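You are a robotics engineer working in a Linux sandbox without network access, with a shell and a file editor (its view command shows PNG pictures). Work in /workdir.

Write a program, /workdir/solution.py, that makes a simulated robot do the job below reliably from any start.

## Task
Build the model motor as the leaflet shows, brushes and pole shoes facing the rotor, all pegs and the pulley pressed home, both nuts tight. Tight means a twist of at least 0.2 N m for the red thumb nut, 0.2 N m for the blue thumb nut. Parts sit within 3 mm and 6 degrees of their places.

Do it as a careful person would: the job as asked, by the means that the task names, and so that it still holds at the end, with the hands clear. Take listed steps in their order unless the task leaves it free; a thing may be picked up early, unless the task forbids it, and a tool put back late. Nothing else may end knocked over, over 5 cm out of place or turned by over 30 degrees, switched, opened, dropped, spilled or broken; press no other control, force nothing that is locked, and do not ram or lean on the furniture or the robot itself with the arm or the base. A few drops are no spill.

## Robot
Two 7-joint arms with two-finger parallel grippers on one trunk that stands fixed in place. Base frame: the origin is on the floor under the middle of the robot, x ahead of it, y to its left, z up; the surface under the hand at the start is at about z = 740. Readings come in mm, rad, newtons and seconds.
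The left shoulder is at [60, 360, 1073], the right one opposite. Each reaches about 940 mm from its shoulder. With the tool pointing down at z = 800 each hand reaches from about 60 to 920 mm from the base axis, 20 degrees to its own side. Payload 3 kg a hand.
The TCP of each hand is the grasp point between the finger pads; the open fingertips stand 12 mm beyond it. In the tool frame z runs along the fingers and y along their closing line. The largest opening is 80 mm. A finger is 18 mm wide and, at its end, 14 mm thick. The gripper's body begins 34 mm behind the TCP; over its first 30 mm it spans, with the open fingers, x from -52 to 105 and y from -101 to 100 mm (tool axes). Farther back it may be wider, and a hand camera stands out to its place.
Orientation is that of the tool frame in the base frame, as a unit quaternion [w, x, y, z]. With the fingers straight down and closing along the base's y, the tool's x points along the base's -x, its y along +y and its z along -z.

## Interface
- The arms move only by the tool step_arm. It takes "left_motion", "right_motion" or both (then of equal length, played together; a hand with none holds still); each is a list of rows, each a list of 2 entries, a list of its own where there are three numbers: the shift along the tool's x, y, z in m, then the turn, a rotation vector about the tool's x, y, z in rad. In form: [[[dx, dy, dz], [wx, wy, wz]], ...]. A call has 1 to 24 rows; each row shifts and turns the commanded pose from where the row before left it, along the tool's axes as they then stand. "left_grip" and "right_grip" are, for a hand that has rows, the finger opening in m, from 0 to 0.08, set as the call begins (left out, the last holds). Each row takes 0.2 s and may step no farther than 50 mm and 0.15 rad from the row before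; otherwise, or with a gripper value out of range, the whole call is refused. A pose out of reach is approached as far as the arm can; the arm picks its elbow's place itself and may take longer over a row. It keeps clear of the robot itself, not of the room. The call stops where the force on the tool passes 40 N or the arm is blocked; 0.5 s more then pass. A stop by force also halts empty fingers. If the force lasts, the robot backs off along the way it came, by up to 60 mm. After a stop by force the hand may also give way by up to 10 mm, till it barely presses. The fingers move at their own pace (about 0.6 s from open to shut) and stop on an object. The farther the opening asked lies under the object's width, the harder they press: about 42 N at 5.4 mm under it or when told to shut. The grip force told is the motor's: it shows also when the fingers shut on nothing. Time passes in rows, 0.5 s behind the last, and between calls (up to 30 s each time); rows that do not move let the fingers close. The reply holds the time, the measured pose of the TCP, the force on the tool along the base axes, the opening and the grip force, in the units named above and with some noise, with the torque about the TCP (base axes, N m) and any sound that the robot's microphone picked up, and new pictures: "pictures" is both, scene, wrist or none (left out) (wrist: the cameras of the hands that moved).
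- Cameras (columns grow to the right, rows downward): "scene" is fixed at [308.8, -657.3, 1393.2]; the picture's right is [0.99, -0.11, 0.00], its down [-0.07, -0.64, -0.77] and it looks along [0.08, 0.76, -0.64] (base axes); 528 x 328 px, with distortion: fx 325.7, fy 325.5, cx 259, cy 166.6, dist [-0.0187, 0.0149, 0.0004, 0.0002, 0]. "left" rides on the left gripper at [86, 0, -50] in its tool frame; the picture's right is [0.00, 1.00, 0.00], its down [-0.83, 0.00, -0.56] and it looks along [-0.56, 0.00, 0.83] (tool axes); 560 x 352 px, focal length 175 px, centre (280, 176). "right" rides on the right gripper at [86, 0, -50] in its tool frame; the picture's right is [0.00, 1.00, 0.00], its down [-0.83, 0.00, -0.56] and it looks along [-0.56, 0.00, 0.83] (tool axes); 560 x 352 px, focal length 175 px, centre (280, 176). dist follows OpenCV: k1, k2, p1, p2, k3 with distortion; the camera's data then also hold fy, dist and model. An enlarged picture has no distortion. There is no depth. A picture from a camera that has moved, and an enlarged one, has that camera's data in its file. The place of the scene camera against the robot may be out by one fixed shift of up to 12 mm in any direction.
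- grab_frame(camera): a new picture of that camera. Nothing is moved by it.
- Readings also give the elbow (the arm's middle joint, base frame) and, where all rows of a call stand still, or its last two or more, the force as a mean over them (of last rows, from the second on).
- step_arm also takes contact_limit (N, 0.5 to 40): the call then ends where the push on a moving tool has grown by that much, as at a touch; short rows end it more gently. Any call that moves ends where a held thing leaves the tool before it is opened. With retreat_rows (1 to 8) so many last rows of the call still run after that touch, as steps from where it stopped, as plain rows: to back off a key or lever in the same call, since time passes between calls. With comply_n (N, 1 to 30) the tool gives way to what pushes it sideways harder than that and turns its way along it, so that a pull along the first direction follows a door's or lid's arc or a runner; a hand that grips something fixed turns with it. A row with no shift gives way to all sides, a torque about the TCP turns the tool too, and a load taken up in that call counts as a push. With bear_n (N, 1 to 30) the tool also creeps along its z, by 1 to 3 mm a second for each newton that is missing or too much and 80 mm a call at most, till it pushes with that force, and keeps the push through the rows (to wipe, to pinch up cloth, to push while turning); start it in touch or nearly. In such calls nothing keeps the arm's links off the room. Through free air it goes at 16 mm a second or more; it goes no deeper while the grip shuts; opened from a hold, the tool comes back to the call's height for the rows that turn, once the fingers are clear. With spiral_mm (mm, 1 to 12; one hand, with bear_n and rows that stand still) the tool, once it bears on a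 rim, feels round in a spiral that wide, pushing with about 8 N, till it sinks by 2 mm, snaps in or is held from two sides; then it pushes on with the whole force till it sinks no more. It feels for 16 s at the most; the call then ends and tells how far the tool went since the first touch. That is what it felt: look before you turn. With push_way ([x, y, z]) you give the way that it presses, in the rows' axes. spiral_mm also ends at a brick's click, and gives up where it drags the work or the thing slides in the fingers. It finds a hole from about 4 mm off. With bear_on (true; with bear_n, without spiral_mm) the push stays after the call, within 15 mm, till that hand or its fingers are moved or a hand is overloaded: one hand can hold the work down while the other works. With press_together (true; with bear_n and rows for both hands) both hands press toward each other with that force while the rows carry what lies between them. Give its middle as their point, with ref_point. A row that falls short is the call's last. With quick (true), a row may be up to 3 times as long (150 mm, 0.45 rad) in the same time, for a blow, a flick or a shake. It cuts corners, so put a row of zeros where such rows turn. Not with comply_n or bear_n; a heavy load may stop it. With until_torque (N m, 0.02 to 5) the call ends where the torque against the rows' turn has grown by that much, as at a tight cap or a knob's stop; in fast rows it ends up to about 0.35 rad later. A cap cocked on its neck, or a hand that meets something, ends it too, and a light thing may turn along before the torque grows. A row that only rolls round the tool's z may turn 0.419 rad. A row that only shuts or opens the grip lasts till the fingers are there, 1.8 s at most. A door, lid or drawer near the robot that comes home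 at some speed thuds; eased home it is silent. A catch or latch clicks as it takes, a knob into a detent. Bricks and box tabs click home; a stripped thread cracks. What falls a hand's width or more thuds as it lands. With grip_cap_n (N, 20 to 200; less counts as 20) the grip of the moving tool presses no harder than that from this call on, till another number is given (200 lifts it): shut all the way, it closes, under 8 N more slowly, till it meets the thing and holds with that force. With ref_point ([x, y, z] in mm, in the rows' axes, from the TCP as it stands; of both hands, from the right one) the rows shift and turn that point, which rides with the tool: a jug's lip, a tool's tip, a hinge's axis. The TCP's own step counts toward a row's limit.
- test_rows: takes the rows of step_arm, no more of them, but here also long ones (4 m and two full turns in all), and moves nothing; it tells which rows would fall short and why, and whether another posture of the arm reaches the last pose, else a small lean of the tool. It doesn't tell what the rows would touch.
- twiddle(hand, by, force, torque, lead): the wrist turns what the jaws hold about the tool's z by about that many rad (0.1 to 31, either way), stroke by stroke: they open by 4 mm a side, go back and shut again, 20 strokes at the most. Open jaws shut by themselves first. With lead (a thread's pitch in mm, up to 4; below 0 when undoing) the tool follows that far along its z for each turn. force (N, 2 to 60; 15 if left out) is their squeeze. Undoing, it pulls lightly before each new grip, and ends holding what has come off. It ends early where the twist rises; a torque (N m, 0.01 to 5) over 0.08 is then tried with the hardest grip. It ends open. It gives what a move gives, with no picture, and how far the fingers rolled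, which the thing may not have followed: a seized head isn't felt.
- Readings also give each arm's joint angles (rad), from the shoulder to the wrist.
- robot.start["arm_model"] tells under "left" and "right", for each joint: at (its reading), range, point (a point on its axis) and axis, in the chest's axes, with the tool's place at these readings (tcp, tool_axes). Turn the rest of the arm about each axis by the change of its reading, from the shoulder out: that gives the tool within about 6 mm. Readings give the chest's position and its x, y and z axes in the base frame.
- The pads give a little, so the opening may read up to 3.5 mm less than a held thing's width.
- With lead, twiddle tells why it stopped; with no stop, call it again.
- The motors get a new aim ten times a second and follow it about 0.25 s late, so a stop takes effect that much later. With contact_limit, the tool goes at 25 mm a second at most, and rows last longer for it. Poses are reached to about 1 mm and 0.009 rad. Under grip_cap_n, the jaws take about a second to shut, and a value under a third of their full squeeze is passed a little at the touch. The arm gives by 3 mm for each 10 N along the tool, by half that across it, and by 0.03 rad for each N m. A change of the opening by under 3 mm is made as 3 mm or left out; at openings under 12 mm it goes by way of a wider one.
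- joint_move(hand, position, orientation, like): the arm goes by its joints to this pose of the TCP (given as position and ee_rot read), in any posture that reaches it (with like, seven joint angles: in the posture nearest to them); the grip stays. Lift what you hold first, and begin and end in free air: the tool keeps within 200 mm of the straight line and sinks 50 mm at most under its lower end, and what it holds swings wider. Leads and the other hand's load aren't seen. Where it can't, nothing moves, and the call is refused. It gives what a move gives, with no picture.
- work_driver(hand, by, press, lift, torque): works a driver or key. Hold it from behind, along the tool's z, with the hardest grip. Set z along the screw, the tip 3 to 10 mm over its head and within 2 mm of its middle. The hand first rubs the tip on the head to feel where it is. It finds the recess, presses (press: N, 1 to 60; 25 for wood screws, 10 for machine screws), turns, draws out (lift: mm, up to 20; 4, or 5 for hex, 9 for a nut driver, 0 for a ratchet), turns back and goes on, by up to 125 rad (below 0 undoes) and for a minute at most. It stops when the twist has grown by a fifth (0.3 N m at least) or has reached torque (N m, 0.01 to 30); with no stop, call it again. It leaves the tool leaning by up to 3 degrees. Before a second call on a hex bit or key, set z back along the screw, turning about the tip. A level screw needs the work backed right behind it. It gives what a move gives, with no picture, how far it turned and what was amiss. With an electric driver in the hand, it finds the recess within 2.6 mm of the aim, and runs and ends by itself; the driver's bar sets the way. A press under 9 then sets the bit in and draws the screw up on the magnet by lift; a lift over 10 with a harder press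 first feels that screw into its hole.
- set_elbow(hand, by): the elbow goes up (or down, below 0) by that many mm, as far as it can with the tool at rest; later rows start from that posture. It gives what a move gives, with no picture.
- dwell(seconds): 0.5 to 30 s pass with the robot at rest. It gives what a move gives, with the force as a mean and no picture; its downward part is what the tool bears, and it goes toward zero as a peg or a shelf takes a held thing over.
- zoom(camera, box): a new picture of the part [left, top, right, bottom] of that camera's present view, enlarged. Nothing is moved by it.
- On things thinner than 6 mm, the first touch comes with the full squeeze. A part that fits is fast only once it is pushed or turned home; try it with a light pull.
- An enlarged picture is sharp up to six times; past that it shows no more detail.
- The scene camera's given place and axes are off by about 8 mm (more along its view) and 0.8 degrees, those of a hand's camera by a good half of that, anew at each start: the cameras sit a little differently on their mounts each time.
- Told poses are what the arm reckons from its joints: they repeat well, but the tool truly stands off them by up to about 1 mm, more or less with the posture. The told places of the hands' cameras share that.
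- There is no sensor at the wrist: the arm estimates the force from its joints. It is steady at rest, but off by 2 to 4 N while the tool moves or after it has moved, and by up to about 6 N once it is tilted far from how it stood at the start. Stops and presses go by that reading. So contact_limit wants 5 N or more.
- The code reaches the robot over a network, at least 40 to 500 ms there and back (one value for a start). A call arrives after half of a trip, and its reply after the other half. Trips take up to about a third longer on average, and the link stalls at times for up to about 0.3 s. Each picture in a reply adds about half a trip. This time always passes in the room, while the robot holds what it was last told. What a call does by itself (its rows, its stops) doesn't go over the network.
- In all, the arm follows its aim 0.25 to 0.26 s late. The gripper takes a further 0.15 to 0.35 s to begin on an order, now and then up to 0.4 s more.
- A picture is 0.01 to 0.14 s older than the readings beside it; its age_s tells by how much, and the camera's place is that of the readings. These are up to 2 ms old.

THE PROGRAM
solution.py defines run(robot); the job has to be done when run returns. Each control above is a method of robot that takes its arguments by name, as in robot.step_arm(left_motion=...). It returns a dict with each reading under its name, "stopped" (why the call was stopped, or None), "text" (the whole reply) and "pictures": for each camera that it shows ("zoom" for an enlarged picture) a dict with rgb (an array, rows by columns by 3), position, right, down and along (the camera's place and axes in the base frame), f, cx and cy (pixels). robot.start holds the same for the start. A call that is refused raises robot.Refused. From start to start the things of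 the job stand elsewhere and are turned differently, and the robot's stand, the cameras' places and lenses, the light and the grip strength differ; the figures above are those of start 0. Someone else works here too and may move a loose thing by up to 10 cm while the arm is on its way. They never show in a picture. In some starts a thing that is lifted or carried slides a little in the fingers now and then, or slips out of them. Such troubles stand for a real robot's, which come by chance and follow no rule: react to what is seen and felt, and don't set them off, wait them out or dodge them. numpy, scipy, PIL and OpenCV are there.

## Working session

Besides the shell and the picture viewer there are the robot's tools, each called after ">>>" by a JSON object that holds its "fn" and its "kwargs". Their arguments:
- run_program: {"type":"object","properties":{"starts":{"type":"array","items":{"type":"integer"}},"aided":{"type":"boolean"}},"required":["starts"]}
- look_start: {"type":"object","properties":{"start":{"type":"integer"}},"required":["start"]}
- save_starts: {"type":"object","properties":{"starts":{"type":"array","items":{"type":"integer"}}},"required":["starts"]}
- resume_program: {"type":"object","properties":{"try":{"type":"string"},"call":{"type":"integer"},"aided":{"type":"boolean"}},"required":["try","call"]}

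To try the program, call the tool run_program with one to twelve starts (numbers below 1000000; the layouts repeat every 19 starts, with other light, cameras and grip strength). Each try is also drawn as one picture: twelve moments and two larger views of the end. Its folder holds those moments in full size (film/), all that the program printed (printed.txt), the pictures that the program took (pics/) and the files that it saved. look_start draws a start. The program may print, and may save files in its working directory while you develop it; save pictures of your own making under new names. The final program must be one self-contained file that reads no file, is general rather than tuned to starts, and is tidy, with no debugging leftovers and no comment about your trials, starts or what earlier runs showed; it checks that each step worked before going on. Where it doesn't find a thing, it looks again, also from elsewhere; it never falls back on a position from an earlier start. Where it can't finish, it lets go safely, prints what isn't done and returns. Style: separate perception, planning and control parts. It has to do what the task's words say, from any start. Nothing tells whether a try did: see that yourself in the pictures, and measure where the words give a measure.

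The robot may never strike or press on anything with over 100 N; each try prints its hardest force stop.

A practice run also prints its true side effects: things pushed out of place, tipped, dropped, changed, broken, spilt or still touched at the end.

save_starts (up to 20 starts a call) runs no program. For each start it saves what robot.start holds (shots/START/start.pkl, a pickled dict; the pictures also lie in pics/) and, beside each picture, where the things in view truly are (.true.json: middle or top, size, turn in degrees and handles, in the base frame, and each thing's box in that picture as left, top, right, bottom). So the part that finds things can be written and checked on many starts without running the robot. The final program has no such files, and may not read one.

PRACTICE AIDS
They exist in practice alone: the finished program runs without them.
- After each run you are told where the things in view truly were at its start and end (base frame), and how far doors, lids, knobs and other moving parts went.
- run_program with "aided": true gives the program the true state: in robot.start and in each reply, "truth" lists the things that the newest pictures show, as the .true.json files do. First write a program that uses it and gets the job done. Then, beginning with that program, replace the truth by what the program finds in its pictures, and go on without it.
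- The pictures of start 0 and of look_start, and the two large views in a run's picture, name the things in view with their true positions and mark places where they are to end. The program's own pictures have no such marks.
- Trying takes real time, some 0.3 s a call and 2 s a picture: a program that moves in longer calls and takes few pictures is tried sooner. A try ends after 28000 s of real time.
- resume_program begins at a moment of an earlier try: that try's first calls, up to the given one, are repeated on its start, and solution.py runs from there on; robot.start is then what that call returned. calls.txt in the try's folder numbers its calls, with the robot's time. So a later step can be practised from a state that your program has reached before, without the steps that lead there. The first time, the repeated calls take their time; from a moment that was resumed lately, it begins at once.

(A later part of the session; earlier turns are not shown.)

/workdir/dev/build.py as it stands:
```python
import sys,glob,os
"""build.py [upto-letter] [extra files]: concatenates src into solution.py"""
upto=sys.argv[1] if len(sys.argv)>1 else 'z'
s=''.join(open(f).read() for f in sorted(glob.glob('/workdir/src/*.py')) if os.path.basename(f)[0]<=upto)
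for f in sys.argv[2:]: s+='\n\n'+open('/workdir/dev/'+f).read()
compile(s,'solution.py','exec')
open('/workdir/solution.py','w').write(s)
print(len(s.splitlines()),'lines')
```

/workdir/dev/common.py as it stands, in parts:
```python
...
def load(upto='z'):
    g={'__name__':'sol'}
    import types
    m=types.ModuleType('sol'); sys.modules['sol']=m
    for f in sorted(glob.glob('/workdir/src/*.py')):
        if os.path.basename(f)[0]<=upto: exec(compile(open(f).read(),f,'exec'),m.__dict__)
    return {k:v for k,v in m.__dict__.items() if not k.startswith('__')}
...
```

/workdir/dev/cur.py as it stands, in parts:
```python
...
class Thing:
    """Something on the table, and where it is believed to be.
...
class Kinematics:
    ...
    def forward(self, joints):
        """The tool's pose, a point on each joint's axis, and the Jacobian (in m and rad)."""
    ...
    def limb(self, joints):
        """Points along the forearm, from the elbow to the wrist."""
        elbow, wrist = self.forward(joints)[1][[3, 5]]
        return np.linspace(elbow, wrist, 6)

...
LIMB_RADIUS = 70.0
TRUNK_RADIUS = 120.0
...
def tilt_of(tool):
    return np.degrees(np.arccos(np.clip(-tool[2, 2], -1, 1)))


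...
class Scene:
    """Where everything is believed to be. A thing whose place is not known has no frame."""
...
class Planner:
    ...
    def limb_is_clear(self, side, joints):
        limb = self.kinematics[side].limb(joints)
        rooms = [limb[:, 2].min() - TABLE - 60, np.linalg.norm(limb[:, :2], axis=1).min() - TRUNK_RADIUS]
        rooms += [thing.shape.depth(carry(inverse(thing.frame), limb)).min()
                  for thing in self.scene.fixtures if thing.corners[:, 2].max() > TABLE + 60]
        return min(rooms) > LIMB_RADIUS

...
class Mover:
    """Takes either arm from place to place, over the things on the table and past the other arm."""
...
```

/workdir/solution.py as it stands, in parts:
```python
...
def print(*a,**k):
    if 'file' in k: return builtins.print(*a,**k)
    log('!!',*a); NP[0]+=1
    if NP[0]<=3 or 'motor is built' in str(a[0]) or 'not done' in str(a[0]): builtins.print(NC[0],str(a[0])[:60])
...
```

```bash
cd /workdir && sed -n '/    def limb_is_clear/,/    def way(/p' src/f_planner.py; grep -n "def in_free_air" -A7 src/f_planner.py; sed -n '/    def park/,$p' src/h_mover.py; sed -n '/^class Kinematics/,$p' src/e_kinematics.py; grep -c "no free way" runs/0{39,40,46}*/log.txt | grep -v ":0"
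```

```text
    def limb_is_clear(self, side, joints):
        limb = self.kinematics[side].limb(joints)
        rooms = [limb[:, 2].min() - TABLE - 60, np.linalg.norm(limb[:, :2], axis=1).min() - TRUNK_RADIUS]
        rooms += [thing.shape.depth(carry(inverse(thing.frame), limb)).min()
                  for thing in self.scene.fixtures if thing.corners[:, 2].max() > TABLE + 60]
        return min(rooms) > LIMB_RADIUS

    def posture(self, side, tool):
        """(strain, joints) of a sound posture that also lets the hand draw back and up, or None."""
        key = side, *np.round(tool[:3, 3] / 2), *np.round(tool[:3, :3].ravel(), 2)
        if key not in self.postures:
            kinematics, self.postures[key] = self.kinematics[side], None
            aways = tool @ shift(z=-85), shift(z=75) @ tool
            joints = kinematics.posture(tool) if all(map(kinematics.may_reach, (tool, *aways))) else None
            if joints is not None and self.limb_is_clear(side, joints):
                drawn = [kinematics.solve(away, joints) for away in aways]
                if all(posture is not None for posture in drawn):
                    self.postures[key] = max(kinematics.strain(joints), 0.7 * max(map(kinematics.strain, drawn))), joints
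        return self.postures[key]

    def shun(self, side, tool):
        """Notes a pose at which an arm had no success, so that further plans rather take others."""
        self.shunned.append((side, tool))

    def stop(self, side, grasp, frame):
        tool = frame @ grasp.tool
        posture = self.posture(side, tool)
        if posture is None or posture[0] > 6:
            return None
        failures = sum(by == side and np.all(np.less(gap(tool, place), (100, 20))) for by, place in self.shunned)
        return Stop(side, grasp, frame, posture[1], posture[0] + 4 * failures)

    def pick_options(self, part, skews=(0,)):
        """(cost, grasp, frame) for the ways of taking a part from where it lies.

        With a skew (degrees) the jaws come at it askance, and turn it to that frame as they shut.
        """
        options = []
        for twin, grasp, skew in itertools.product(part.twins, grasps_of(part), skews):
            grasp, frame = grasp.moved(twin), part.frame
            if skew:
                frame = frame @ grasp.tool @ turn("x", skew) @ inverse(grasp.tool)
            tool = frame @ grasp.tool
            if tilt_of(tool) < 46 and clears_table(tool, grasp.opening):
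                lever = np.linalg.norm(frame[:2, :3] @ (grasp.contact - part.shape.centre))
                options.append((grasp.cost + (tilt_of(tool) / 25) ** 2 + lever / 20 + abs(skew) / 4, grasp, frame))
        cloud = self.scene.cloud(part.middle, 250, part)
        roomy, counts = [], collections.Counter()
        for cost, grasp, frame in sorted(options, key=first):
            if counts[kind_of(grasp, frame)] < 70:
                room = room_along(hand_boxes(grasp.opening), [frame @ grasp.tool @ shift(z=-back)
                                                              for back in (0, 14, 35, 60, 85)], cloud)
                if room > LEAST_ROOM:
                    roomy.append((cost + cramp(room), grasp, frame))
                    counts[kind_of(grasp, frame)] += 1
        return roomy

    def bracing(self):
        """The Stop at which a hand holds the far post against the push on the pulley."""
        post = self.scene.parts[0]
        side = "left" if self.scene.base.frame[1, 0] < 0 else "right"
        grasp = Grasp(frame_from((0, 0, 41), Y, -Z), 48, np.array([0.0, 0.0, 37.0]))
        return self.stop(side, grasp, self.scene.seat_of(post))

    def may_place(self, part, side):
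        return not part.goes_on_sideways or side != self.bracing().side

    def around_seat(self, part):
        """Points on what the hand must keep off while it brings a part home."""
        cloud = self.scene.cloud(self.scene.seat_of(part)[:3, 3], 250, part)
        if part.goes_on_sideways:
            cloud = np.vstack([cloud, carry(self.bracing().tool, hand_shape(56).cloud)])
        return cloud

    def placing_cost(self, part, grasp, seat, cloud, held=False):
        """What it costs to bring a part home with this grasp, or None if the hand does not fit.

        A grasp that is only planned must leave more to spare than one that is already held.
        """
        tool, limit = seat @ grasp.tool, 48 if held else 36
        if tilt_of(tool) > (limit / 4 if part.fit == "screwed" else limit) or not clears_table(tool, grasp.opening):
            return None
        on_the_way = (tool, pose(-part.travel * seat[:3, :3] @ part.way) @ tool, tool @ shift(z=-15))
        room = room_along(hand_boxes(grasp.opening - 2 * held), on_the_way, cloud)
        if room < LEAST_ROOM:
            return None
        lever = np.linalg.norm(np.cross(grasp.contact - part.shape.centre, part.way))
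        eye = carry(inverse(self.scene.base.frame) @ tool, NOMINAL_MOUNT[:3, 3])
        unseen = part.seat[2, 3] == 0 and eye[1] * np.sign(part.seat[1, 3]) < 0
        return 1.5 * grasp.cost + (tilt_of(tool) / 18) ** 2 + lever / 10 + cramp(room) + 2 * unseen

    def place_options(self, part):
        """(cost, grasp, seat) for the ways of bringing a part home."""
        seat, cloud = self.scene.seat_of(part), self.around_seat(part)
        options = [(self.placing_cost(part, grasp.moved(twin), seat, cloud), grasp.moved(twin), seat)
                   for twin, grasp in itertools.product(part.twins, grasps_of(part))
                   if (seat @ twin @ grasp.tool)[2, 2] < -0.8]
        return [option for option in options if option[0] is not None]

    def placing(self, part, side, grasp):
        """The best Stop at which an arm brings the part home as it holds it, or None."""
        firm = np.sum(pad_contact(part.shape, grasp.tool, grasp.width)[:, 2] < 8) >= 2
        if not self.may_place(part, side) or not (firm or part.fit == "loose"):
            return None
        seat, cloud = self.scene.seat_of(part), self.around_seat(part)
        costs = [(self.placing_cost(part, grasp.moved(twin), seat, cloud, True), twin) for twin in part.twins]

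        def complete(twin):
            stop = self.stop(side, grasp, seat @ twin)
            return stop and (stop.cost, stop)

        return cheapest([pair for pair in costs if pair[0] is not None], complete)[1]

    def meeting(self, part, side, giving, taking):
        """Stops of the giving and the taking arm at which they can both hold the part, or None."""
        grasps = {side: giving, self.other(side): taking}
        left, right = grasps["left"].tool[:3, 2], grasps["right"].tool[:3, 2]
        facing = left @ right < -0.8
        across = unit(right - left + 1e-3 * grasps["left"].tool[:3, 0])
        down = giving.tool[:3, 0] if left @ right < -0.99 else left + right
        level = frame_from((0, 0, 0), across, across * (across @ down) - down)
        level = inverse(pose((giving.contact + taking.contact) / 2) @ level)
        base = self.scene.base.middle
        spots = [(np.clip(base[0], 430, 500), np.clip(base[1] + y, -130, 130)) for y in (-170, 170)]
        spots.sort(key=lambda spot: -abs(spot[1] - base[1]))
        rolls = range(-180, 180, 45) if facing else (-50, -25, 0, 25, 50)
        candidates = [((roll / 60) ** 2 * (not facing) + (yaw / 50) ** 2, turn("z", yaw) @ turn("y", roll) @ level)
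                      for roll in rolls for yaw in (-35, 0, 35)]
        cloud = self.scene.cloud(np.r_[spots[0], TABLE + 100], 330, part)

        def complete(attitude):
            for height in (100, 130, 165, 210):
                frame = shift(*spots[0], TABLE + height) @ attitude
                if all(self.in_free_air(frame @ grasp.tool, self.boxes(grasp.opening, part, grasp), cloud)
                       for grasp in grasps.values()):
                    stops = [self.stop(name, grasp, frame) for name, grasp in grasps.items()]
                    if all(stops) and self.limbs_apart(*stops):
                        return stops[0].cost + stops[1].cost + height / 200, stops
                    if height > 140:
                        break
            return None

        return cheapest(candidates, complete, 6)

    def limbs_apart(self, one, other):
        limbs = [self.kinematics[stop.side].limb(stop.joints) for stop in (one, other)]
        return np.linalg.norm(limbs[0][:, None] - limbs[1], axis=2).min() > 2 * LIMB_RADIUS + 15

    def within_reach(self, side, options, each):
        """(cost, Stop) for the cheapest (cost, grasp, frame) options that an arm reaches; so many for each width."""
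        stops, families, failed, kept = [], set(), collections.Counter(), collections.Counter()
        for cost, grasp, frame in sorted(options, key=first):
            if kept[grasp.width] < each and failed[kind_of(grasp, frame)] < 40 and grasp.family not in families:
                stop = self.stop(side, grasp, frame)
                if stop:
                    stops.append((cost + stop.cost, stop))
                    kept[grasp.width] += 1
                    families.update([grasp.family] if stop.cost < 0.5 else [])
                else:
                    failed[kind_of(grasp, frame)] += 1
        return stops

    def homes(self, part, side, places, each):
        return self.within_reach(side, places, each) if self.may_place(part, side) else []

    def regripping(self, part):
        """The Stop at which to take hold of a part again that stands on its seat, or None."""
        places = [(cost, grasp, part.frame) for cost, grasp, _ in self.place_options(part)]
        return min((pair for side in self.kinematics for pair in self.homes(part, side, places, 6)),
                   key=first, default=(0, None))[1]

    @staticmethod
    def takeovers(part, giving, places):
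        """(cost, grasp) for second hands that fit beside the first and can bring the part to one of the places."""
        options = [(cost, stop.grasp.moved(twin)) for cost, stop in places for twin in part.twins]
        options = [(cost, grasp) for cost, grasp in options if grasp.tool[:3, 2] @ giving.tool[:3, 2] < 0.6][:600]
        rooms = np.full(len(options), 9.0)
        for one, other in ((0, 0), (0, 18), (0, 45), (18, 0), (45, 0)):
            live = np.flatnonzero(rooms > 1.5)
            if len(live):
                rooms[live] = np.minimum(rooms[live], hands_apart(
                    giving.moved(back=one), [options[k][1].moved(back=other) for k in live]))
        return sorted(((cost + cramp(room), grasp) for (cost, grasp), room in zip(options, rooms) if room > 1.5), key=first)

    def handover(self, part, side, giving):
        """The giving and the taking Stop for passing a held part to a hand that can bring it home, or None."""
        places = self.homes(part, self.other(side), self.place_options(part), 60)
        return cheapest(self.takeovers(part, giving, places), functools.partial(self.meeting, part, side, giving), 8)[1]

    def picking(self, part):
        """The Stop at which to take a part so that it can be brought home, or None."""
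        picks, places = self.pick_options(part), self.place_options(part)
        if not picks or not places:
            return None
        families = collections.defaultdict(list)
        for option in sorted(places, key=first):
            families[option[1].family].append(option)

        def directly(side, grasp):
            stop, options = self.stop(side, grasp, part.frame), families[grasp.family]
            lasts = self.homes(part, side, options, 6) if stop else []
            return (stop.cost + min(lasts, key=first)[0] - options[0][0], stop) if lasts else None

        def by_handover(stop, taking):
            cost, stops = self.meeting(part, stop.side, stop.grasp, taking)
            return stops and (cost, stop)

        sides = self.sides_for(part.middle)
        best = cheapest([(cost + families[grasp.family][0][0] + bias, side, grasp) for cost, grasp, _ in picks
                         if grasp.family in families for bias, side in sides], directly)
        if best[0] > min(picks, key=first)[0] + min(places, key=first)[0] + self.HANDOVER_COST:
            pairs = []
            for bias, side in sides:
                lasts = self.homes(part, self.other(side), places, 60)
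                pairs += [(cost + more + bias + self.HANDOVER_COST, stop, taking)
                          for cost, stop in self.within_reach(side, picks, 30)
                          for more, taking in self.takeovers(part, stop.grasp, lasts)[:4]]
            best = min(best, cheapest(pairs, by_handover), key=first)
        return best[1]

    def blocker(self, part, at_seat=True):
        """A loose part that lies on this one or, with at_seat, where it has to go; or None."""
        seat = self.scene.seat_of(part)
        above = [(shift(z=rise) @ part.frame, -1.5) for rise in (5, 12, 25)]
        on_the_way = [(pose(-out * seat[:3, :3] @ part.way) @ seat, 2.0) for out in (0, part.travel + 5) if at_seat]
        for other, (frame, margin) in itertools.product(self.scene.loose(part), above + on_the_way):
            if np.linalg.norm(other.middle - carry(frame, part.shape.middle)) < part.shape.radius + other.shape.radius \
                    and part.shape.depth(carry(inverse(frame), other.cloud)).min() < margin:
                return other
        return None

    def hindrance(self, part, plan):
        """A loose part nearby without which, or else without which and its fellows, plan(part) succeeds; or None."""
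        def distance(other):
            return min(np.linalg.norm(other.middle - place) for place in (part.middle, self.scene.seat_of(part)[:3, 3]))

        def succeeds_without(others):
            with self.scene.supposing(dict.fromkeys(others)):
                return plan(part) is not None

        near = [other for other in sorted(self.scene.loose(part), key=distance) if distance(other) < 125][:4]
        if not near or not succeeds_without(near):
            return None
        for other in near[:0:-1] + near[:1]:
            rest = [kept for kept in near if kept is not other]
            near = rest if rest and succeeds_without(rest) else near
        return near[0]

    def best_of(self, picks, point):
        """The cheapest Stop that either arm makes of some pick options at a point, or None."""
        return min(((bias + cost, stop) for bias, side in self.sides_for(point)
                    for cost, stop in self.within_reach(side, picks, 8)), key=first, default=(0, None))[1]

    def lifting(self, part, skews=(0,)):
        """The Stop at which to take a part just to lay it elsewhere, or None."""
        return self.best_of(self.pick_options(part, skews), part.middle)

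    def righting(self, part):
        """The Stop at which to take a part that has fallen over, so that it can be set right again; or None."""
        if max((part.frame @ twin)[2, :3] @ part.rests[0][0] for twin in part.twins) > 0.9:
            return None
        picks = [(cost + min(map(first, restings(part, grasp, leanings(part, grasp)))), grasp, frame)
                 for cost, grasp, frame in self.pick_options(part)]
        return self.best_of([pick for pick in picks if pick[0] < 16], part.middle)

    def gets_shut_in(self, part):
        """Whether no hand will get at a part once the parts before it stand on the base."""
        place = self.scene.parts.index(part)
        frames = {other: self.scene.seat_of(other) if k < place else None for k, other in enumerate(self.scene.parts)}
        with self.scene.supposing({**frames, part: part.frame}):
            return self.lifting(part) is None

    def on_known_ground(self, points):
        """Which points lie amid the places where things have been seen to lie."""
        seen = [thing.middle[:2] for thing in self.scene.things(*self.scene.fixtures)]
        self.ground = np.unique(np.vstack([self.ground, np.round(seen)]), axis=0)
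        border = ConvexHull(self.ground).equations
        return (points[..., :2] @ border[:, :2].T + border[:, 2]).max(axis=-1) < 6

    def dragging(self, part):
        """(Stop, last tool pose) for sliding a part under the fingertips to where it can be taken, or None."""
        start, outline = part.frame, part.cloud
        centre = carry(start, part.shape.centre)
        top = outline[np.linalg.norm(outline[:, :2] - centre[:2], axis=1) < 14, 2].max()
        cloud = self.scene.cloud(centre, 380, part)
        beside = KDTree(cloud[cloud[:, 2] > outline[:, 2].min() + 1])
        least = min(beside.query(outline[::3])[0].min() - 1, 4)
        span = part.span if abs(start[2, 2]) > 0.99 else 0.0
        presses = [frame_from((*centre[:2], top), turn("z", yaw)[:3, :3] @ (start[:3, 1] if span else X), -Z)
                   @ turn("y", lean) @ shift(x, 0, -12)
                   for x, lean in ((0, 0), (-3, 0), (3, 0), (9, 20), (-9, -20))
                   for yaw in range(0, 360, 180 if span else 15)]
        presses.sort(key=lambda tool: -room_for(hand_boxes(round(span)), tool, cloud, 5))

        def change(share, length, way, yaw):
            return pose(centre + share * length * turn("z", way)[:3, 0]) @ turn("z", share * yaw) @ pose(-centre)

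        def complete(*move):
            path = [change(share, *move) for share in np.linspace(0, 1, 3 + int(move[0] + abs(move[2])) // 10)]
            if not self.on_known_ground(carry(path[-1], centre)) or any(
                    beside.query(carry(step, outline[::3]), distance_upper_bound=5)[0].min() < least for step in path):
                return None
            for share in (0.7, 1):
                with self.scene.supposing({part: change(share, *move) @ start}):
                    if self.lifting(part) is None:
                        return None
            for tool, (_, side) in itertools.product(presses[:24], sorted(self.sides_for(centre))):
                if room_along(hand_boxes(round(span)), [step @ tool for step in [shift(z=40), *path]], cloud) > 2:
                    stop = self.stop(side, Grasp(inverse(start) @ tool, span, np.zeros(3)), start)
                    if stop and self.kinematics[side].solve(path[-1] @ tool, stop.joints) is not None:
                        return 0.0, (stop, path[-1] @ tool)
            return None

        yaws = (0, 45, -45, 80, -80) if span else (0,)
        moves = itertools.product((0, 20, 35, 55, 80, 110, 150, 200), range(0, 360, 30), yaws)
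        return cheapest([(length / 30 + abs(yaw) / 60, length, way, yaw) for length, way, yaw in moves
                         if length or (yaw and not way)], complete, 60)[1]

    def free_spots(self, part):
        """(cost, point) of spots with room for a part: on the holders, or on the table amid the job's things."""
        things = self.scene.things(part)
        spots = np.mgrid[250:760:15, -560:560:15, TABLE:TABLE + 1].reshape(3, -1).T
        levels = [spots[self.on_known_ground(spots - 20 * X)]]
        tops = [(x, y, HOLDER_HEIGHT) for x in (-12, 0, 12) for y in (-25, 0, 25)]
        levels += [carry(holder.frame, tops) for holder in self.scene.holders if holder.frame is not None]
        cloud, found = np.vstack([thing.cloud[::3] for thing in things]), []
        tall = KDTree(np.vstack([cloud[cloud[:, 2] > TABLE + 65, :2], (0, 0)]))
        for spots in levels:
            room = KDTree(cloud[cloud[:, 2] > spots[0, 2] + 1.5, :2]).query(spots[:, :2])[0] - min(part.shape.radius, 55)
            away = np.linalg.norm(spots - part.middle, axis=1)
            costs = np.maximum(35 - room, 0) / 8 + away / 200 + 2 * (away < 70)
            costs += np.abs(spots[:, 0] - 480) / 150 + np.maximum(np.abs(spots[:, 1]) - 330, 0) / 100
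            costs += np.maximum(140 - tall.query(spots[:, :2])[0], 0) / 15
            found += [(costs[k], spots[k]) for k in np.argsort(costs) if room[k] > 5][:4]
        return found

    def laying(self, part, side, grasp, righted=False):
        """The Stop at which an arm lays a held part on a free spot, or None.

        It is laid on any face that it rests on or, if it is to be righted, the way it usually lies.
        """
        attitudes = leanings(part, grasp) if righted else [
            (0, attitude) for attitude in most_upright(part, grasp, part.shape.stable_ups or [Z])[:2]]
        poses = restings(part, grasp, attitudes + [(20 if righted else 12, pose(rotation=part.frame[:3, :3]))])
        candidates = [(cost + more, pose(spot) @ turn("z", yaw) @ resting)
                      for cost, spot in self.free_spots(part) for more, resting in poses for yaw in range(0, 360, 45)]
        finished = [carry(self.scene.seat_of(other), other.shape.cloud[::3]) for other in self.scene.parts
                    if self.scene.base.frame is not None]

        def complete(frame):
            tool = frame @ grasp.tool
            cloud = np.vstack([self.scene.cloud(tool[:3, 3], 250, part), *finished])
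            cloud = cloud[cloud[:, 2] > carry(frame, part.shape.corners)[:, 2].min() + 1.5]
            room = room_along(self.boxes(grasp.opening, part, grasp), (tool, shift(z=25) @ tool), cloud)
            stop = self.stop(side, grasp, frame) if room > 4 else None
            return stop and (stop.cost, stop)

        return cheapest(candidates, complete, 40)[1]

    @staticmethod
    def sides_for(point):
        """(cost, side) of the arms that may work at a point."""
        return [(max(-sign * point[1], 0) / 150, side) for side, sign in (("left", 1), ("right", -1))
                if sign * point[1] > -470]

    @staticmethod
    def boxes(opening, part=None, grasp=None):
        """The hand's boxes, with one more for a part that it holds."""
        middles, halves = hand_boxes(round(opening))
        if part is None:
            return middles, halves
        corners = carry(inverse(grasp.tool), part.shape.corners)
        low, high = corners.min(axis=0), corners.max(axis=0)
        return np.vstack([middles, (low + high) / 2]), np.vstack([halves, (high - low) / 2])

    @staticmethod
    def in_free_air(tool, boxes, cloud, margin=18.0):
        return lowest_points(boxes, tool).min() > TABLE + 45 and room_for(boxes, tool, cloud, margin) >= margin

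    def legs(self, side, start, end, is_free, depth):
        """Postures that lead from one posture to another, bent up and outwards at most depth times over; or None."""
        kinematics = self.kinematics[side]
        if all(map(is_free, np.linspace(start, end, 14)[1:-1])):
            return kinematics.legs(start, end)
        first_tool, tool, last_tool = (kinematics.forward(joints)[0] for joints in np.linspace(start, end, 3))
        tool[2, 3] = max(tool[2, 3], (first_tool[2, 3] + last_tool[2, 3]) / 2)
        for outwards, rise in ((0, 20), (0, 60), (60, 30), (0, 110), (120, 60), (0, 180)) if depth else ():
            middle = kinematics.solve(pose(outwards * unit(tool[:3, 3] * (1, 1, 0)) + rise * UP) @ tool, (start + end) / 2)
            if middle is not None and is_free(middle, 15):
                there = self.legs(side, start, middle, is_free, depth - 1)
                onwards = there and self.legs(side, middle, end, is_free, depth - 1)
                return onwards and there + onwards
        return None

    def way(self, side, joints, target, goal, boxes, cloud, headroom):
625:    def in_free_air(tool, boxes, cloud, margin=18.0):
626-        return lowest_points(boxes, tool).min() > TABLE + 45 and room_for(boxes, tool, cloud, margin) >= margin
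627-
628-    def legs(self, side, start, end, is_free, depth):
629-        """Postures that lead from one posture to another, bent up and outwards at most depth times over; or None."""
630-        kinematics = self.kinematics[side]
631-        if all(map(is_free, np.linspace(start, end, 14)[1:-1])):
632-            return kinematics.legs(start, end)
    def park(self, arm):
        """Takes an arm to its own side, out of the other's way."""
        if SIGN[arm.side] * arm.tool[1, 3] > 600 and not arm.load and arm.tool[2, 3] > TABLE + 220:
            return
        if arm.load:
            self.travel(arm, pose((450, SIGN[arm.side] * 380, TABLE + 150), arm.tool[:3, :3]), arm.joints)
        else:
            self.travel(arm, shift(450, SIGN[arm.side] * 640, TABLE + 270) @ DOWN)

    def take_turn(self, side):
        """The arm of that side, with the other one parked."""
        self.park(self.arms[side].other)
        return self.arms[side]

    def free_arm(self, point):
        """The arm that is to look at a point: an empty one, and of those the nearer."""
        return self.take_turn(min(self.arms, key=lambda side: (bool(self.arms[side].load), -SIGN[side] * point[1])))
class Kinematics:
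    """Forward and inverse kinematics of one arm in the base frame."""

    def __init__(self, model, chest):
        self.zero = np.array(model["at"])
        self.low, self.high = np.array(model["range"]).T
        self.points = carry(chest, model["point"])
        self.axes = unit(model["axis"]) @ chest[:3, :3].T
        self.tool = chest @ frame_from(model["tcp"], *model["tool_axes"][1:])
        self.cross = np.array([np.cross(np.eye(3), axis) for axis in self.axes])
        self.cross_twice = self.cross @ self.cross

    def forward(self, joints):
        """The tool's pose, a point on each joint's axis, and the Jacobian (in m and rad)."""
        angles = (joints - self.zero)[:, None, None]
        turns = np.eye(3) + np.sin(angles) * self.cross + (1 - np.cos(angles)) * self.cross_twice
        rotation, offset = np.eye(3), np.zeros(3)
        points, axes = np.empty((7, 3)), np.empty((7, 3))
        for k in range(7):
            points[k], axes[k] = rotation @ self.points[k] + offset, rotation @ self.axes[k]
            rotation = rotation @ turns[k]
            offset = points[k] - rotation @ self.points[k]
        tool = pose(offset, rotation) @ self.tool
        return tool, points, np.vstack([np.cross(axes, tool[:3, 3] - points).T / 1000, axes.T])

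    def may_reach(self, tool):
        """A quick test: whether the wrist would be neither too near to the shoulder nor too far from it."""
        return 210 < np.linalg.norm(carry(tool, (0, 0, -207)) - self.points[0]) < 815

    def limb(self, joints):
        """Points along the forearm, from the elbow to the wrist."""
        elbow, wrist = self.forward(joints)[1][[3, 5]]
        return np.linspace(elbow, wrist, 6)

    def strain(self, joints):
        """Grows as joints near their ends, the elbow swings out or the arm stretches."""
        room = np.minimum(joints - self.low, self.high - joints)
        near_end = np.maximum(np.array([0.7, 0.6, 0.7, 0.35, 0.7, 0.5, 0.6]) - room, 0)
        return 12 * np.sum(near_end ** 2) + 0.5 * joints[2] ** 2 + 4 * max(1.0 - joints[3], 0) ** 2

    def solve(self, target, seed, relax=False, rounds=40):
        """Joints that reach the target from a seed, or None; relax also lets the elbow find its ease."""
        joints = np.array(seed, float)
        for count in range(rounds):
            tool, _, jacobian = self.forward(joints)
            swing = cv2.Rodrigues(target[:3, :3] @ tool[:3, :3].T)[0][:, 0]
            error = np.r_[(target[:3, 3] - tool[:3, 3]) / 1000, swing]
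            step = jacobian.T @ np.linalg.solve(jacobian @ jacobian.T + 1e-4 * np.eye(6), error)
            slide = 0.0
            if relax and count < rounds - 6:
                free = np.linalg.svd(jacobian)[2][-1]
                before, here, after = (self.strain(joints + step + k * free) for k in (-0.1, 0, 0.1))
                slide = np.clip(0.05 * (before - after) / max(before - 2 * here + after, 0.01), -0.25, 0.25)
                step = step + slide * free
            if np.abs(error).max() < 3e-4 and abs(slide) < 0.02:
                return joints
            joints = np.clip(joints + step / max(np.abs(step).max() / 0.5, 1), self.low + 0.03, self.high - 0.03)
        return None

    def legs(self, start, end):
        """The postures that cut a move by the joints into legs on which the tool keeps near a straight line."""
        path = np.array([self.forward(joints)[0][:3, 3] for joints in np.linspace(start, end, 9)])
        line = np.linspace(path[0], path[-1], 9)
        if np.linalg.norm(path - line, axis=1).max() < 120 and path[:, 2].min() > line[:, 2].min() - 25:
            return [end]
        return self.legs(start, (start + end) / 2) + self.legs((start + end) / 2, end)

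    def posture(self, target):
        """The most comfortable elbow-up posture for a pose, or None."""
        found = []
        for roll, wrist in ((0.0, -0.8), (0.9, -0.8), (-0.9, -0.8)):
            reach = target[:3, 3] - 100 * target[:3, 2] - self.points[0]
            seed = np.array([np.arctan2(reach[1], reach[0]) * np.sign(self.axes[0, 2]), 0.1, 0, 2.1, roll, 0.9, wrist])
            tool = self.forward(seed)[0]
            swing = rotation_of(np.cross(target[:3, 2], tool[:3, 2])) @ target[:3, :3]
            about = np.arctan2(swing[:, 0] @ tool[:3, 1], swing[:, 0] @ tool[:3, 0])
            seed[6] += about * np.sign(self.axes[6] @ self.tool[:3, 2])
            joints = self.solve(target, np.clip(seed, self.low + 0.1, self.high - 0.1), relax=True)
            if joints is not None:
                found.append(joints)
                if self.strain(joints) < 0.5:
                    break
        return min(found, key=self.strain, default=None)
```

```bash
cd /workdir && python3 dev/build.py z >/dev/null && cp solution.py dev/cur.py && cat > dev/w84.py <<'EOF'
import sys,pickle
sys.path.insert(0,'/workdir/dev')
from cur import *
import cur
np.set_printoptions(precision=2,suppress=True,linewidth=200)
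st=pickle.load(open('/workdir/runs/057_start84/ck7.pkl','rb'))
class Rb: start=st['start']
sc=Scene(); mv=Mover(Rb,sc); pl=mv.planner
for t,f in zip([sc.base,*sc.holders,*sc.parts],st['frames']): t.frame=f
sc.fixtures=[Thing(n,getattr(cur,n.replace(' ','_')+'_shape')(),[],[],f) for n,f in st['fix']]
k=pl.kinematics['right']; print(k.low,k.high,TRUNK_RADIUS,LIMB_RADIUS)
goal=np.array([0.61,0.32,0.01,2.23,1.44,0.93,-1.88])
for q0 in ([0.95,0.23,-0.42,2.95,1.33,-0.16,0.13],[2.25,1.5,-2.23,2.88,0.84,1.42,0.25]):
    for q in np.linspace(q0,goal,7):
        l=k.limb(q); t=k.forward(q)[0]
        print(t[:3,3].round(),round(tilt_of(t)),'elbow',l[0].round(),'wrist',l[-1].round(),round(np.linalg.norm(l[:,:2],axis=1).min()),pl.limb_is_clear('right',q))
    print()
EOF
python3 dev/w84.py
```

```text
[-2.86 -1.73 -2.86  0.1  -2.86 -0.58 -3.65] [2.86 1.73 2.86 3.04 2.86 3.12 2.08] 120.0 70.0
[ 345. -355.  801.] 14 elbow [ 172. -261. 1363.] wrist [ 255. -253.  980.] 313 True
[ 371. -291.  787.] 6 elbow [ 177. -259. 1361.] wrist [ 290. -226.  986.] 314 True
[ 395. -221.  784.] 11 elbow [ 183. -258. 1358.] wrist [ 323. -198.  996.] 316 True
[ 416. -149.  795.] 22 elbow [ 188. -257. 1355.] wrist [ 354. -170. 1010.] 318 True
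[431. -76. 818.] 33 elbow [ 194. -256. 1352.] wrist [ 383. -143. 1028.] 321 True
[442.  -7. 855.] 45 elbow [ 199. -257. 1350.] wrist [ 410. -117. 1049.] 325 True
[448.  55. 905.] 56 elbow [ 205. -257. 1347.] wrist [ 435.  -93. 1074.] 329 True

[ 344. -361. 1051.] 14 elbow [ -85.  -76. 1146.] wrist [ 249. -265. 1230.] 114 False
[ 375. -388.  959.] 16 elbow [  15.  -54. 1179.] wrist [ 336. -278. 1151.] 56 False
[ 376. -381.  847.] 22 elbow [ 104.  -66. 1208.] wrist [ 385. -292. 1053.] 123 False
[ 362. -316.  753.] 28 elbow [ 171. -101. 1238.] wrist [ 401. -275.  971.] 199 True
[ 365. -197.  720.] 36 elbow [ 213. -150. 1272.] wrist [ 409. -221.  939.] 260 True
[399. -58. 772.] 46 elbow [ 224. -206. 1310.] wrist [ 423. -151.  975.] 305 True
[448.  55. 905.] 56 elbow [ 205. -257. 1347.] wrist [ 435.  -93. 1074.] 329 True
```

```bash
cd /workdir; ls src dev; wc -l src/*; cat dev/cfg.txt
```

```text
dev:
build.py
cal1.py
cal2.py
cal3.py
cfg.txt
common.py
cur.py
dbg.py
det.py
dims.py
dry.py
e1.py
ed.py
ev.py
explore.py
h1.py
h2.py
h3.py
h4.py
h5.py
h6.py
kin.py
lg
lost.py
lost2.py
m84.py
odd.py
off.py
pl.py
quiet.md
rep.py
srch.py
st
sv.py
t.py
t2.py
tile.py
tl.py
tl2.py
truth.py
w84.py
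x1.py
x2.py
x84.py
x84_v.py
xdev.py
xlib.py

src:
a_geometry.py
b_kit.py
c_vision.py
d_search.py
e_kinematics.py
f_planner.py
g_arm.py
h_mover.py
i_lookout.py
j_fitter.py
k_job.py
   233 src/a_geometry.py
   306 src/b_kit.py
   212 src/c_vision.py
   368 src/d_search.py
    89 src/e_kinematics.py
   662 src/f_planner.py
   202 src/g_arm.py
   116 src/h_mover.py
   370 src/i_lookout.py
   319 src/j_fitter.py
   173 src/k_job.py
  3050 total
dict(hook='h6.py',stop=10,attempts=5)
```

```bash
cd /workdir; cat src/g_arm.py
```

```text
# ======================================================================================
# Control: one arm, its gripper and its camera
# ======================================================================================

STILL = [[0.0, 0.0, 0.0], [0.0, 0.0, 0.0]]
STIFFNESS = 4.4
FORCE_ERROR = 3.0


class Trouble(Exception):
    """Something did not go as planned; the step in hand is to be tried afresh."""


class Refusal(Trouble):
    """The arm has declined a move, and has not moved."""


class Displaced(Trouble):
    """The motor has to be looked for again."""


@dataclass
class Load:
    """A part in the jaws, the grasp as last measured, the width at which they closed, and how often it missed its seat."""
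    part: Part
    grasp: Grasp
    width: float
    in_doubt: bool = False
    misses: int = 0


class Arm:
    """Moves one arm and keeps its latest readings."""

    def __init__(self, robot, side):
        self.robot, self.side = robot, side
        chest = pose(robot.start["chest position"], np.array(robot.start["chest axes"]).T)
        self.kinematics = Kinematics(robot.start["arm_model"][side], chest)
        self.picture_size = np.array(robot.start["pictures"][side]["rgb"].shape[1::-1], float)
        self.focal = robot.start["pictures"][side]["f"]
        self.mount = NOMINAL_MOUNT
        self.other = None
        self.load = None
        self.settled = False
        self.read(robot.start)
        self.aim = self.tool

    def read(self, reply):
        w, x, y, z = reply[f"{self.side}_ee_rot"]
        self.tool = pose(reply[f"{self.side}_position"], Rotation.from_quat([x, y, z, w]).as_matrix())
        self.joints = np.array(reply[f"{self.side}_joint angles"])
        self.force = np.array(reply[f"{self.side}_contact_force"])
        self.moment = np.array(reply[f"{self.side}_moment"])
        self.width = reply[f"{self.side}_gripper_width"]
        if self.load:
            self.load.part.frame = self.tool @ inverse(self.load.grasp.tool)

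    def call(self, control, **arguments):
        try:
            reply = getattr(self.robot, control)(**arguments)
        except self.robot.Refused as refusal:
            raise Refusal(f"the {self.side} arm refused a move: {refusal}") from None
        for arm in (self, self.other):
            arm.read(reply)
        if self.load and "snap" in reply["text"]:
            self.load.part.fast = True
        self.settled = control == "dwell"
        if reply["stopped"]:
            self.aim = self.tool
        return reply

    def check_grip(self):
        if self.load and self.width < min(self.load.width - 5, 6):
            part, self.load = self.load.part, None
            part.forget()
            raise Trouble(f"the {part.name} has slipped out of the {self.side} hand")

    def settle(self):
        """Comes to rest in free air; further moves are reckoned from where the tool then is."""
        if not self.settled:
            self.call("dwell", seconds=0.5)
            self.aim = self.tool
            self.check_grip()

    def play(self, rows, opening=None, **options):
        """Plays rows in as many calls as they need, up to the first stop."""
        if opening is not None:
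            options[f"{self.side}_grip"] = float(np.clip(opening, 0, 80)) / 1000
        for first in range(0, len(rows), 24):
            reply = self.call("step_arm", **{f"{self.side}_motion": rows[first:first + 24]}, **options)
            if reply["stopped"]:
                break
        return reply

    def glide(self, *targets, stride=40.0, opening=None, **options):
        """Straight moves through the targets, stride mm a row. Returns the reply."""
        rows, here, passed = [], self.aim, [self.aim]
        for target in targets:
            distance, angle = gap(here, target)
            count = int(max(distance / stride, np.radians(angle) / 0.13)) + 1
            path = [between(here, target, k / count) for k in range(count + 1)]
            for a, b in zip(path, path[1:]):
                step = inverse(a) @ b
                rows.append([(step[:3, 3] / 1000).tolist(), vector_of(step[:3, :3]).tolist()])
            passed += [between(here, target, share) for share in np.linspace(0, 1, int(distance * 4) + 2)
                       if "contact_limit" in options]
            here = target
        self.aim = here
        reply = self.play(rows, opening, **options)
        if reply["stopped"] and "row's line" in reply["stopped"]:
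            self.aim = min(passed, key=lambda place: gap(place, self.tool)[0])
        elif "bear_n" in options:
            self.aim = self.tool
        self.check_grip()
        return reply

    def give(self, way):
        """How far the aim must lead the tool for a push of STIFFNESS newtons. Along the tool the arm gives twice as much."""
        along = self.tool[:3, 2]
        return way + (way @ along) * along

    def push(self, target, way, stride):
        """Aims beyond a contact, so that the arm's spring presses. A push that has been eased draws the aim back."""
        self.glide(target, stride=stride)
        give = self.give(way)
        lead = -self.force @ way / STIFFNESS * give
        if (self.aim[:3, 3] - self.tool[:3, 3] - lead) @ way > 5 * FORCE_ERROR / STIFFNESS * give @ way:
            self.aim = pose(self.tool[:3, 3] + lead, self.aim[:3, :3])

    def relief(self, way):
        """The shift of the aim that takes the sideways force off a push."""
        across = self.force - (self.force @ way) * way
        return across * (1 - FORCE_ERROR / max(np.linalg.norm(across), FORCE_ERROR)) / STIFFNESS

    def at_present_depth(self, tool, way):
        """A tool pose, shifted along a direction as far as the tool now is."""
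        return pose(((self.tool[:3, 3] - tool[:3, 3]) @ way) * way) @ tool

    def own_way(self, way):
        """A direction of the base frame in the tool's axes."""
        return (way @ self.tool[:3, :3]).tolist()

    def bear(self, way, force, rows=3, **options):
        """Presses along a direction of the base frame for some still rows."""
        reply = self.play([STILL] * rows, bear_n=force, push_way=self.own_way(way), **options)
        self.aim = self.tool
        self.check_grip()
        return reply

    def swing(self, target, joints):
        """A move by the joints, through free air."""
        x, y, z, w = Rotation.from_matrix(target[:3, :3]).as_quat()
        reply = self.call("joint_move", hand=self.side, position=target[:3, 3].tolist(),
                          orientation=[w, x, y, z], like=[float(q) for q in joints])
        self.aim = self.tool if reply["stopped"] else target
        self.check_grip()
        return reply

    def set_opening(self, opening, **options):
        return self.play([STILL], opening, **options)

    def enlarge(self, box_):
        self.settle()
        return self.robot.zoom(camera=self.side, box=[float(v) for v in box_])["pictures"]["zoom"]

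    def viewpoint(self, picture):
        """The tool's pose, the camera's mount and what hides things, for a picture just taken."""
        axes = Rotation.from_matrix(np.column_stack([picture["right"], picture["down"], picture["along"]]))
        tool = pose(self.tool[:3, 3], axes.as_matrix() @ NOMINAL_MOUNT[:3, :3].T)
        hiders = [(hand_shape(round(self.width), False), tool), (hand_shape(round(self.other.width)), self.other.tool)]
        return tool, self.mount, hiders

    def picture(self, box_):
        """An enlarged picture of a part of the camera's view, as a View."""
        picture = self.enlarge(box_)
        return View(picture, *self.viewpoint(picture))

    def panorama(self):
        """Four enlarged pictures, brought to one exposure and joined."""
        self.settle()
        wide = self.robot.grab_frame(camera=self.side)["pictures"][self.side]["rgb"]
        pictures, tiles = [], []
        for corner in ((0.5, 0), (1.5, 0), (0.5, 1), (1.5, 1)):
            box_ = np.array([corner, np.add(corner, 1)]) * self.picture_size / 3
            (left, top), (right, bottom) = np.rint(box_).astype(int)
            pictures.append(self.enlarge(box_.ravel()))
            gain = wide[top:bottom, left:right].mean() / pictures[-1]["rgb"].mean()
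            tiles.append(np.clip(pictures[-1]["rgb"] * gain, 0, 255).astype(np.uint8))
        whole = {**pictures[0], "rgb": np.vstack([np.hstack(tiles[:2]), np.hstack(tiles[2:])])}
        return Panorama(whole, white_of(wide), *self.viewpoint(whole))

    def picture_of(self, points, margin=6.0):
        """The closest picture that takes in the points with margin mm around them."""
        seen = carry(inverse(self.tool @ self.mount), points)
        depth = np.maximum(seen[:, 2:], 20.0)
        pixels, slack = seen[:, :2] / depth * self.focal + self.picture_size / 2, margin * self.focal / depth
        low, high = (pixels - slack).min(axis=0), (pixels + slack).max(axis=0)
        size = self.picture_size * np.clip(((high - low) / self.picture_size).max(), 1 / 6, 1)
        corner = np.clip((low + high - size) / 2, 0, self.picture_size - size)
        return self.picture([*corner, *(corner + size)])
```

```bash
cd /workdir; cat src/h_mover.py; cat dev/w84.py
```

```text
# ======================================================================================
# Control: moving both arms about the table
# ======================================================================================

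DOWN = turn("y", 180)
SIGN = {"left": 1, "right": -1}
SHORT_LEG = 0.35


class Mover:
    """Takes either arm from place to place, over the things on the table and past the other arm."""

    def __init__(self, robot, scene):
        self.scene = scene
        left, right = Arm(robot, "left"), Arm(robot, "right")
        left.other, right.other = right, left
        self.arms = {"left": left, "right": right}
        self.planner = Planner(scene, {side: arm.kinematics for side, arm in self.arms.items()})

    def surroundings(self, arm):
        """Points on all that the arm's hand and its load must keep off."""
        things = self.scene.things(arm.load and arm.load.part)
        other_hand = carry(arm.other.tool, hand_shape(round(arm.other.width)).cloud)
        return np.vstack([other_hand] + [thing.cloud[::3] for thing in things])

    def route(self, arm, target, joints=None, headroom=0):
        """The planner's way to a pose, or None. joints is a posture near the one wanted."""
        goal = arm.kinematics.solve(target, joints) if joints is not None else None
        if goal is None:
            goal = arm.kinematics.posture(target)
        if goal is None:
            return None
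        load = (arm.load.part, arm.load.grasp) if arm.load else ()
        return self.planner.way(arm.side, arm.joints, target, goal, self.planner.boxes(arm.width, *load),
                                self.surroundings(arm), headroom)

    def follow(self, arm, legs, insist):
        """Goes through the postures by the joints; False if the arm has taken up others on the way.

        A leg that the arm declines is cut in two. With insist, a short one is then made as a wary straight move.
        """
        while legs:
            tool = arm.kinematics.forward(legs[0])[0]
            try:
                self.expect_free(arm, arm.swing(tool, legs[0]))
            except Refusal:
                if np.abs(legs[0] - arm.joints).max() > SHORT_LEG:
                    legs = [(arm.joints + legs[0]) / 2, *legs]
                    continue
                if not insist:
                    raise
                self.expect_free(arm, arm.glide(tool, stride=10, contact_limit=12))
            if len(legs) > 1 and np.abs(legs[0] - arm.joints).max() > SHORT_LEG:
                return False
            legs = legs[1:]
        return True

    def get_over(self, arm, target, joints, headroom, insist):
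        """Brings the tool to a place over a pose. As the arm picks its elbow's place, every rise calls for a new plan."""
        for _ in range(7):
            way = self.route(arm, target, joints, headroom)
            if way is None:
                break
            rise, legs = way
            if rise:
                self.expect_free(arm, arm.glide(shift(z=rise) @ arm.aim, stride=25))
            elif self.follow(arm, legs, insist):
                return
        raise Refusal("no way")

    def travel(self, arm, target, joints=None, opening=None):
        """Brings the tool to a pose: up, across and down; higher up if the arm declines."""
        for headroom, insist in ((0, False), (50, False), (0, True)):
            with contextlib.suppress(Refusal):
                self.get_over(arm, target, joints, headroom, insist)
                if opening is not None or gap(arm.aim, target)[0] > 1:
                    self.expect_free(arm, arm.glide(target, stride=20, opening=opening))
                return
        self.planner.shun(arm.side, target)
        raise Refusal(f"the {arm.side} arm has no free way")

    def visit(self, arm, targets):
        """Goes to the first of the poses that lies in free air and can be reached. False if there is none."""
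        for target in targets:
            if self.planner.in_free_air(target, self.planner.boxes(arm.width), self.surroundings(arm)) \
                    and self.route(arm, target):
                with contextlib.suppress(Refusal):
                    self.travel(arm, target)
                    return True
        return False

    @staticmethod
    def expect_free(arm, reply):
        if reply["stopped"]:
            arm.settle()
            raise Trouble(f"the {arm.side} arm was stopped on its way")

    def park(self, arm):
        """Takes an arm to its own side, out of the other's way."""
        if SIGN[arm.side] * arm.tool[1, 3] > 600 and not arm.load and arm.tool[2, 3] > TABLE + 220:
            return
        if arm.load:
            self.travel(arm, pose((450, SIGN[arm.side] * 380, TABLE + 150), arm.tool[:3, :3]), arm.joints)
        else:
            self.travel(arm, shift(450, SIGN[arm.side] * 640, TABLE + 270) @ DOWN)

    def take_turn(self, side):
        """The arm of that side, with the other one parked."""
        self.park(self.arms[side].other)
        return self.arms[side]

    def free_arm(self, point):
        """The arm that is to look at a point: an empty one, and of those the nearer."""
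        return self.take_turn(min(self.arms, key=lambda side: (bool(self.arms[side].load), -SIGN[side] * point[1])))
import sys,pickle
sys.path.insert(0,'/workdir/dev')
from cur import *
import cur
np.set_printoptions(precision=2,suppress=True,linewidth=200)
st=pickle.load(open('/workdir/runs/057_start84/ck7.pkl','rb'))
class Rb: start=st['start']
sc=Scene(); mv=Mover(Rb,sc); pl=mv.planner
for t,f in zip([sc.base,*sc.holders,*sc.parts],st['frames']): t.frame=f
sc.fixtures=[Thing(n,getattr(cur,n.replace(' ','_')+'_shape')(),[],[],f) for n,f in st['fix']]
k=pl.kinematics['right']; print(k.low,k.high,TRUNK_RADIUS,LIMB_RADIUS)
goal=np.array([0.61,0.32,0.01,2.23,1.44,0.93,-1.88])
for q0 in ([0.95,0.23,-0.42,2.95,1.33,-0.16,0.13],[2.25,1.5,-2.23,2.88,0.84,1.42,0.25]):
    for q in np.linspace(q0,goal,7):
        l=k.limb(q); t=k.forward(q)[0]
        print(t[:3,3].round(),round(tilt_of(t)),'elbow',l[0].round(),'wrist',l[-1].round(),round(np.linalg.norm(l[:,:2],axis=1).min()),pl.limb_is_clear('right',q))
    print()
```

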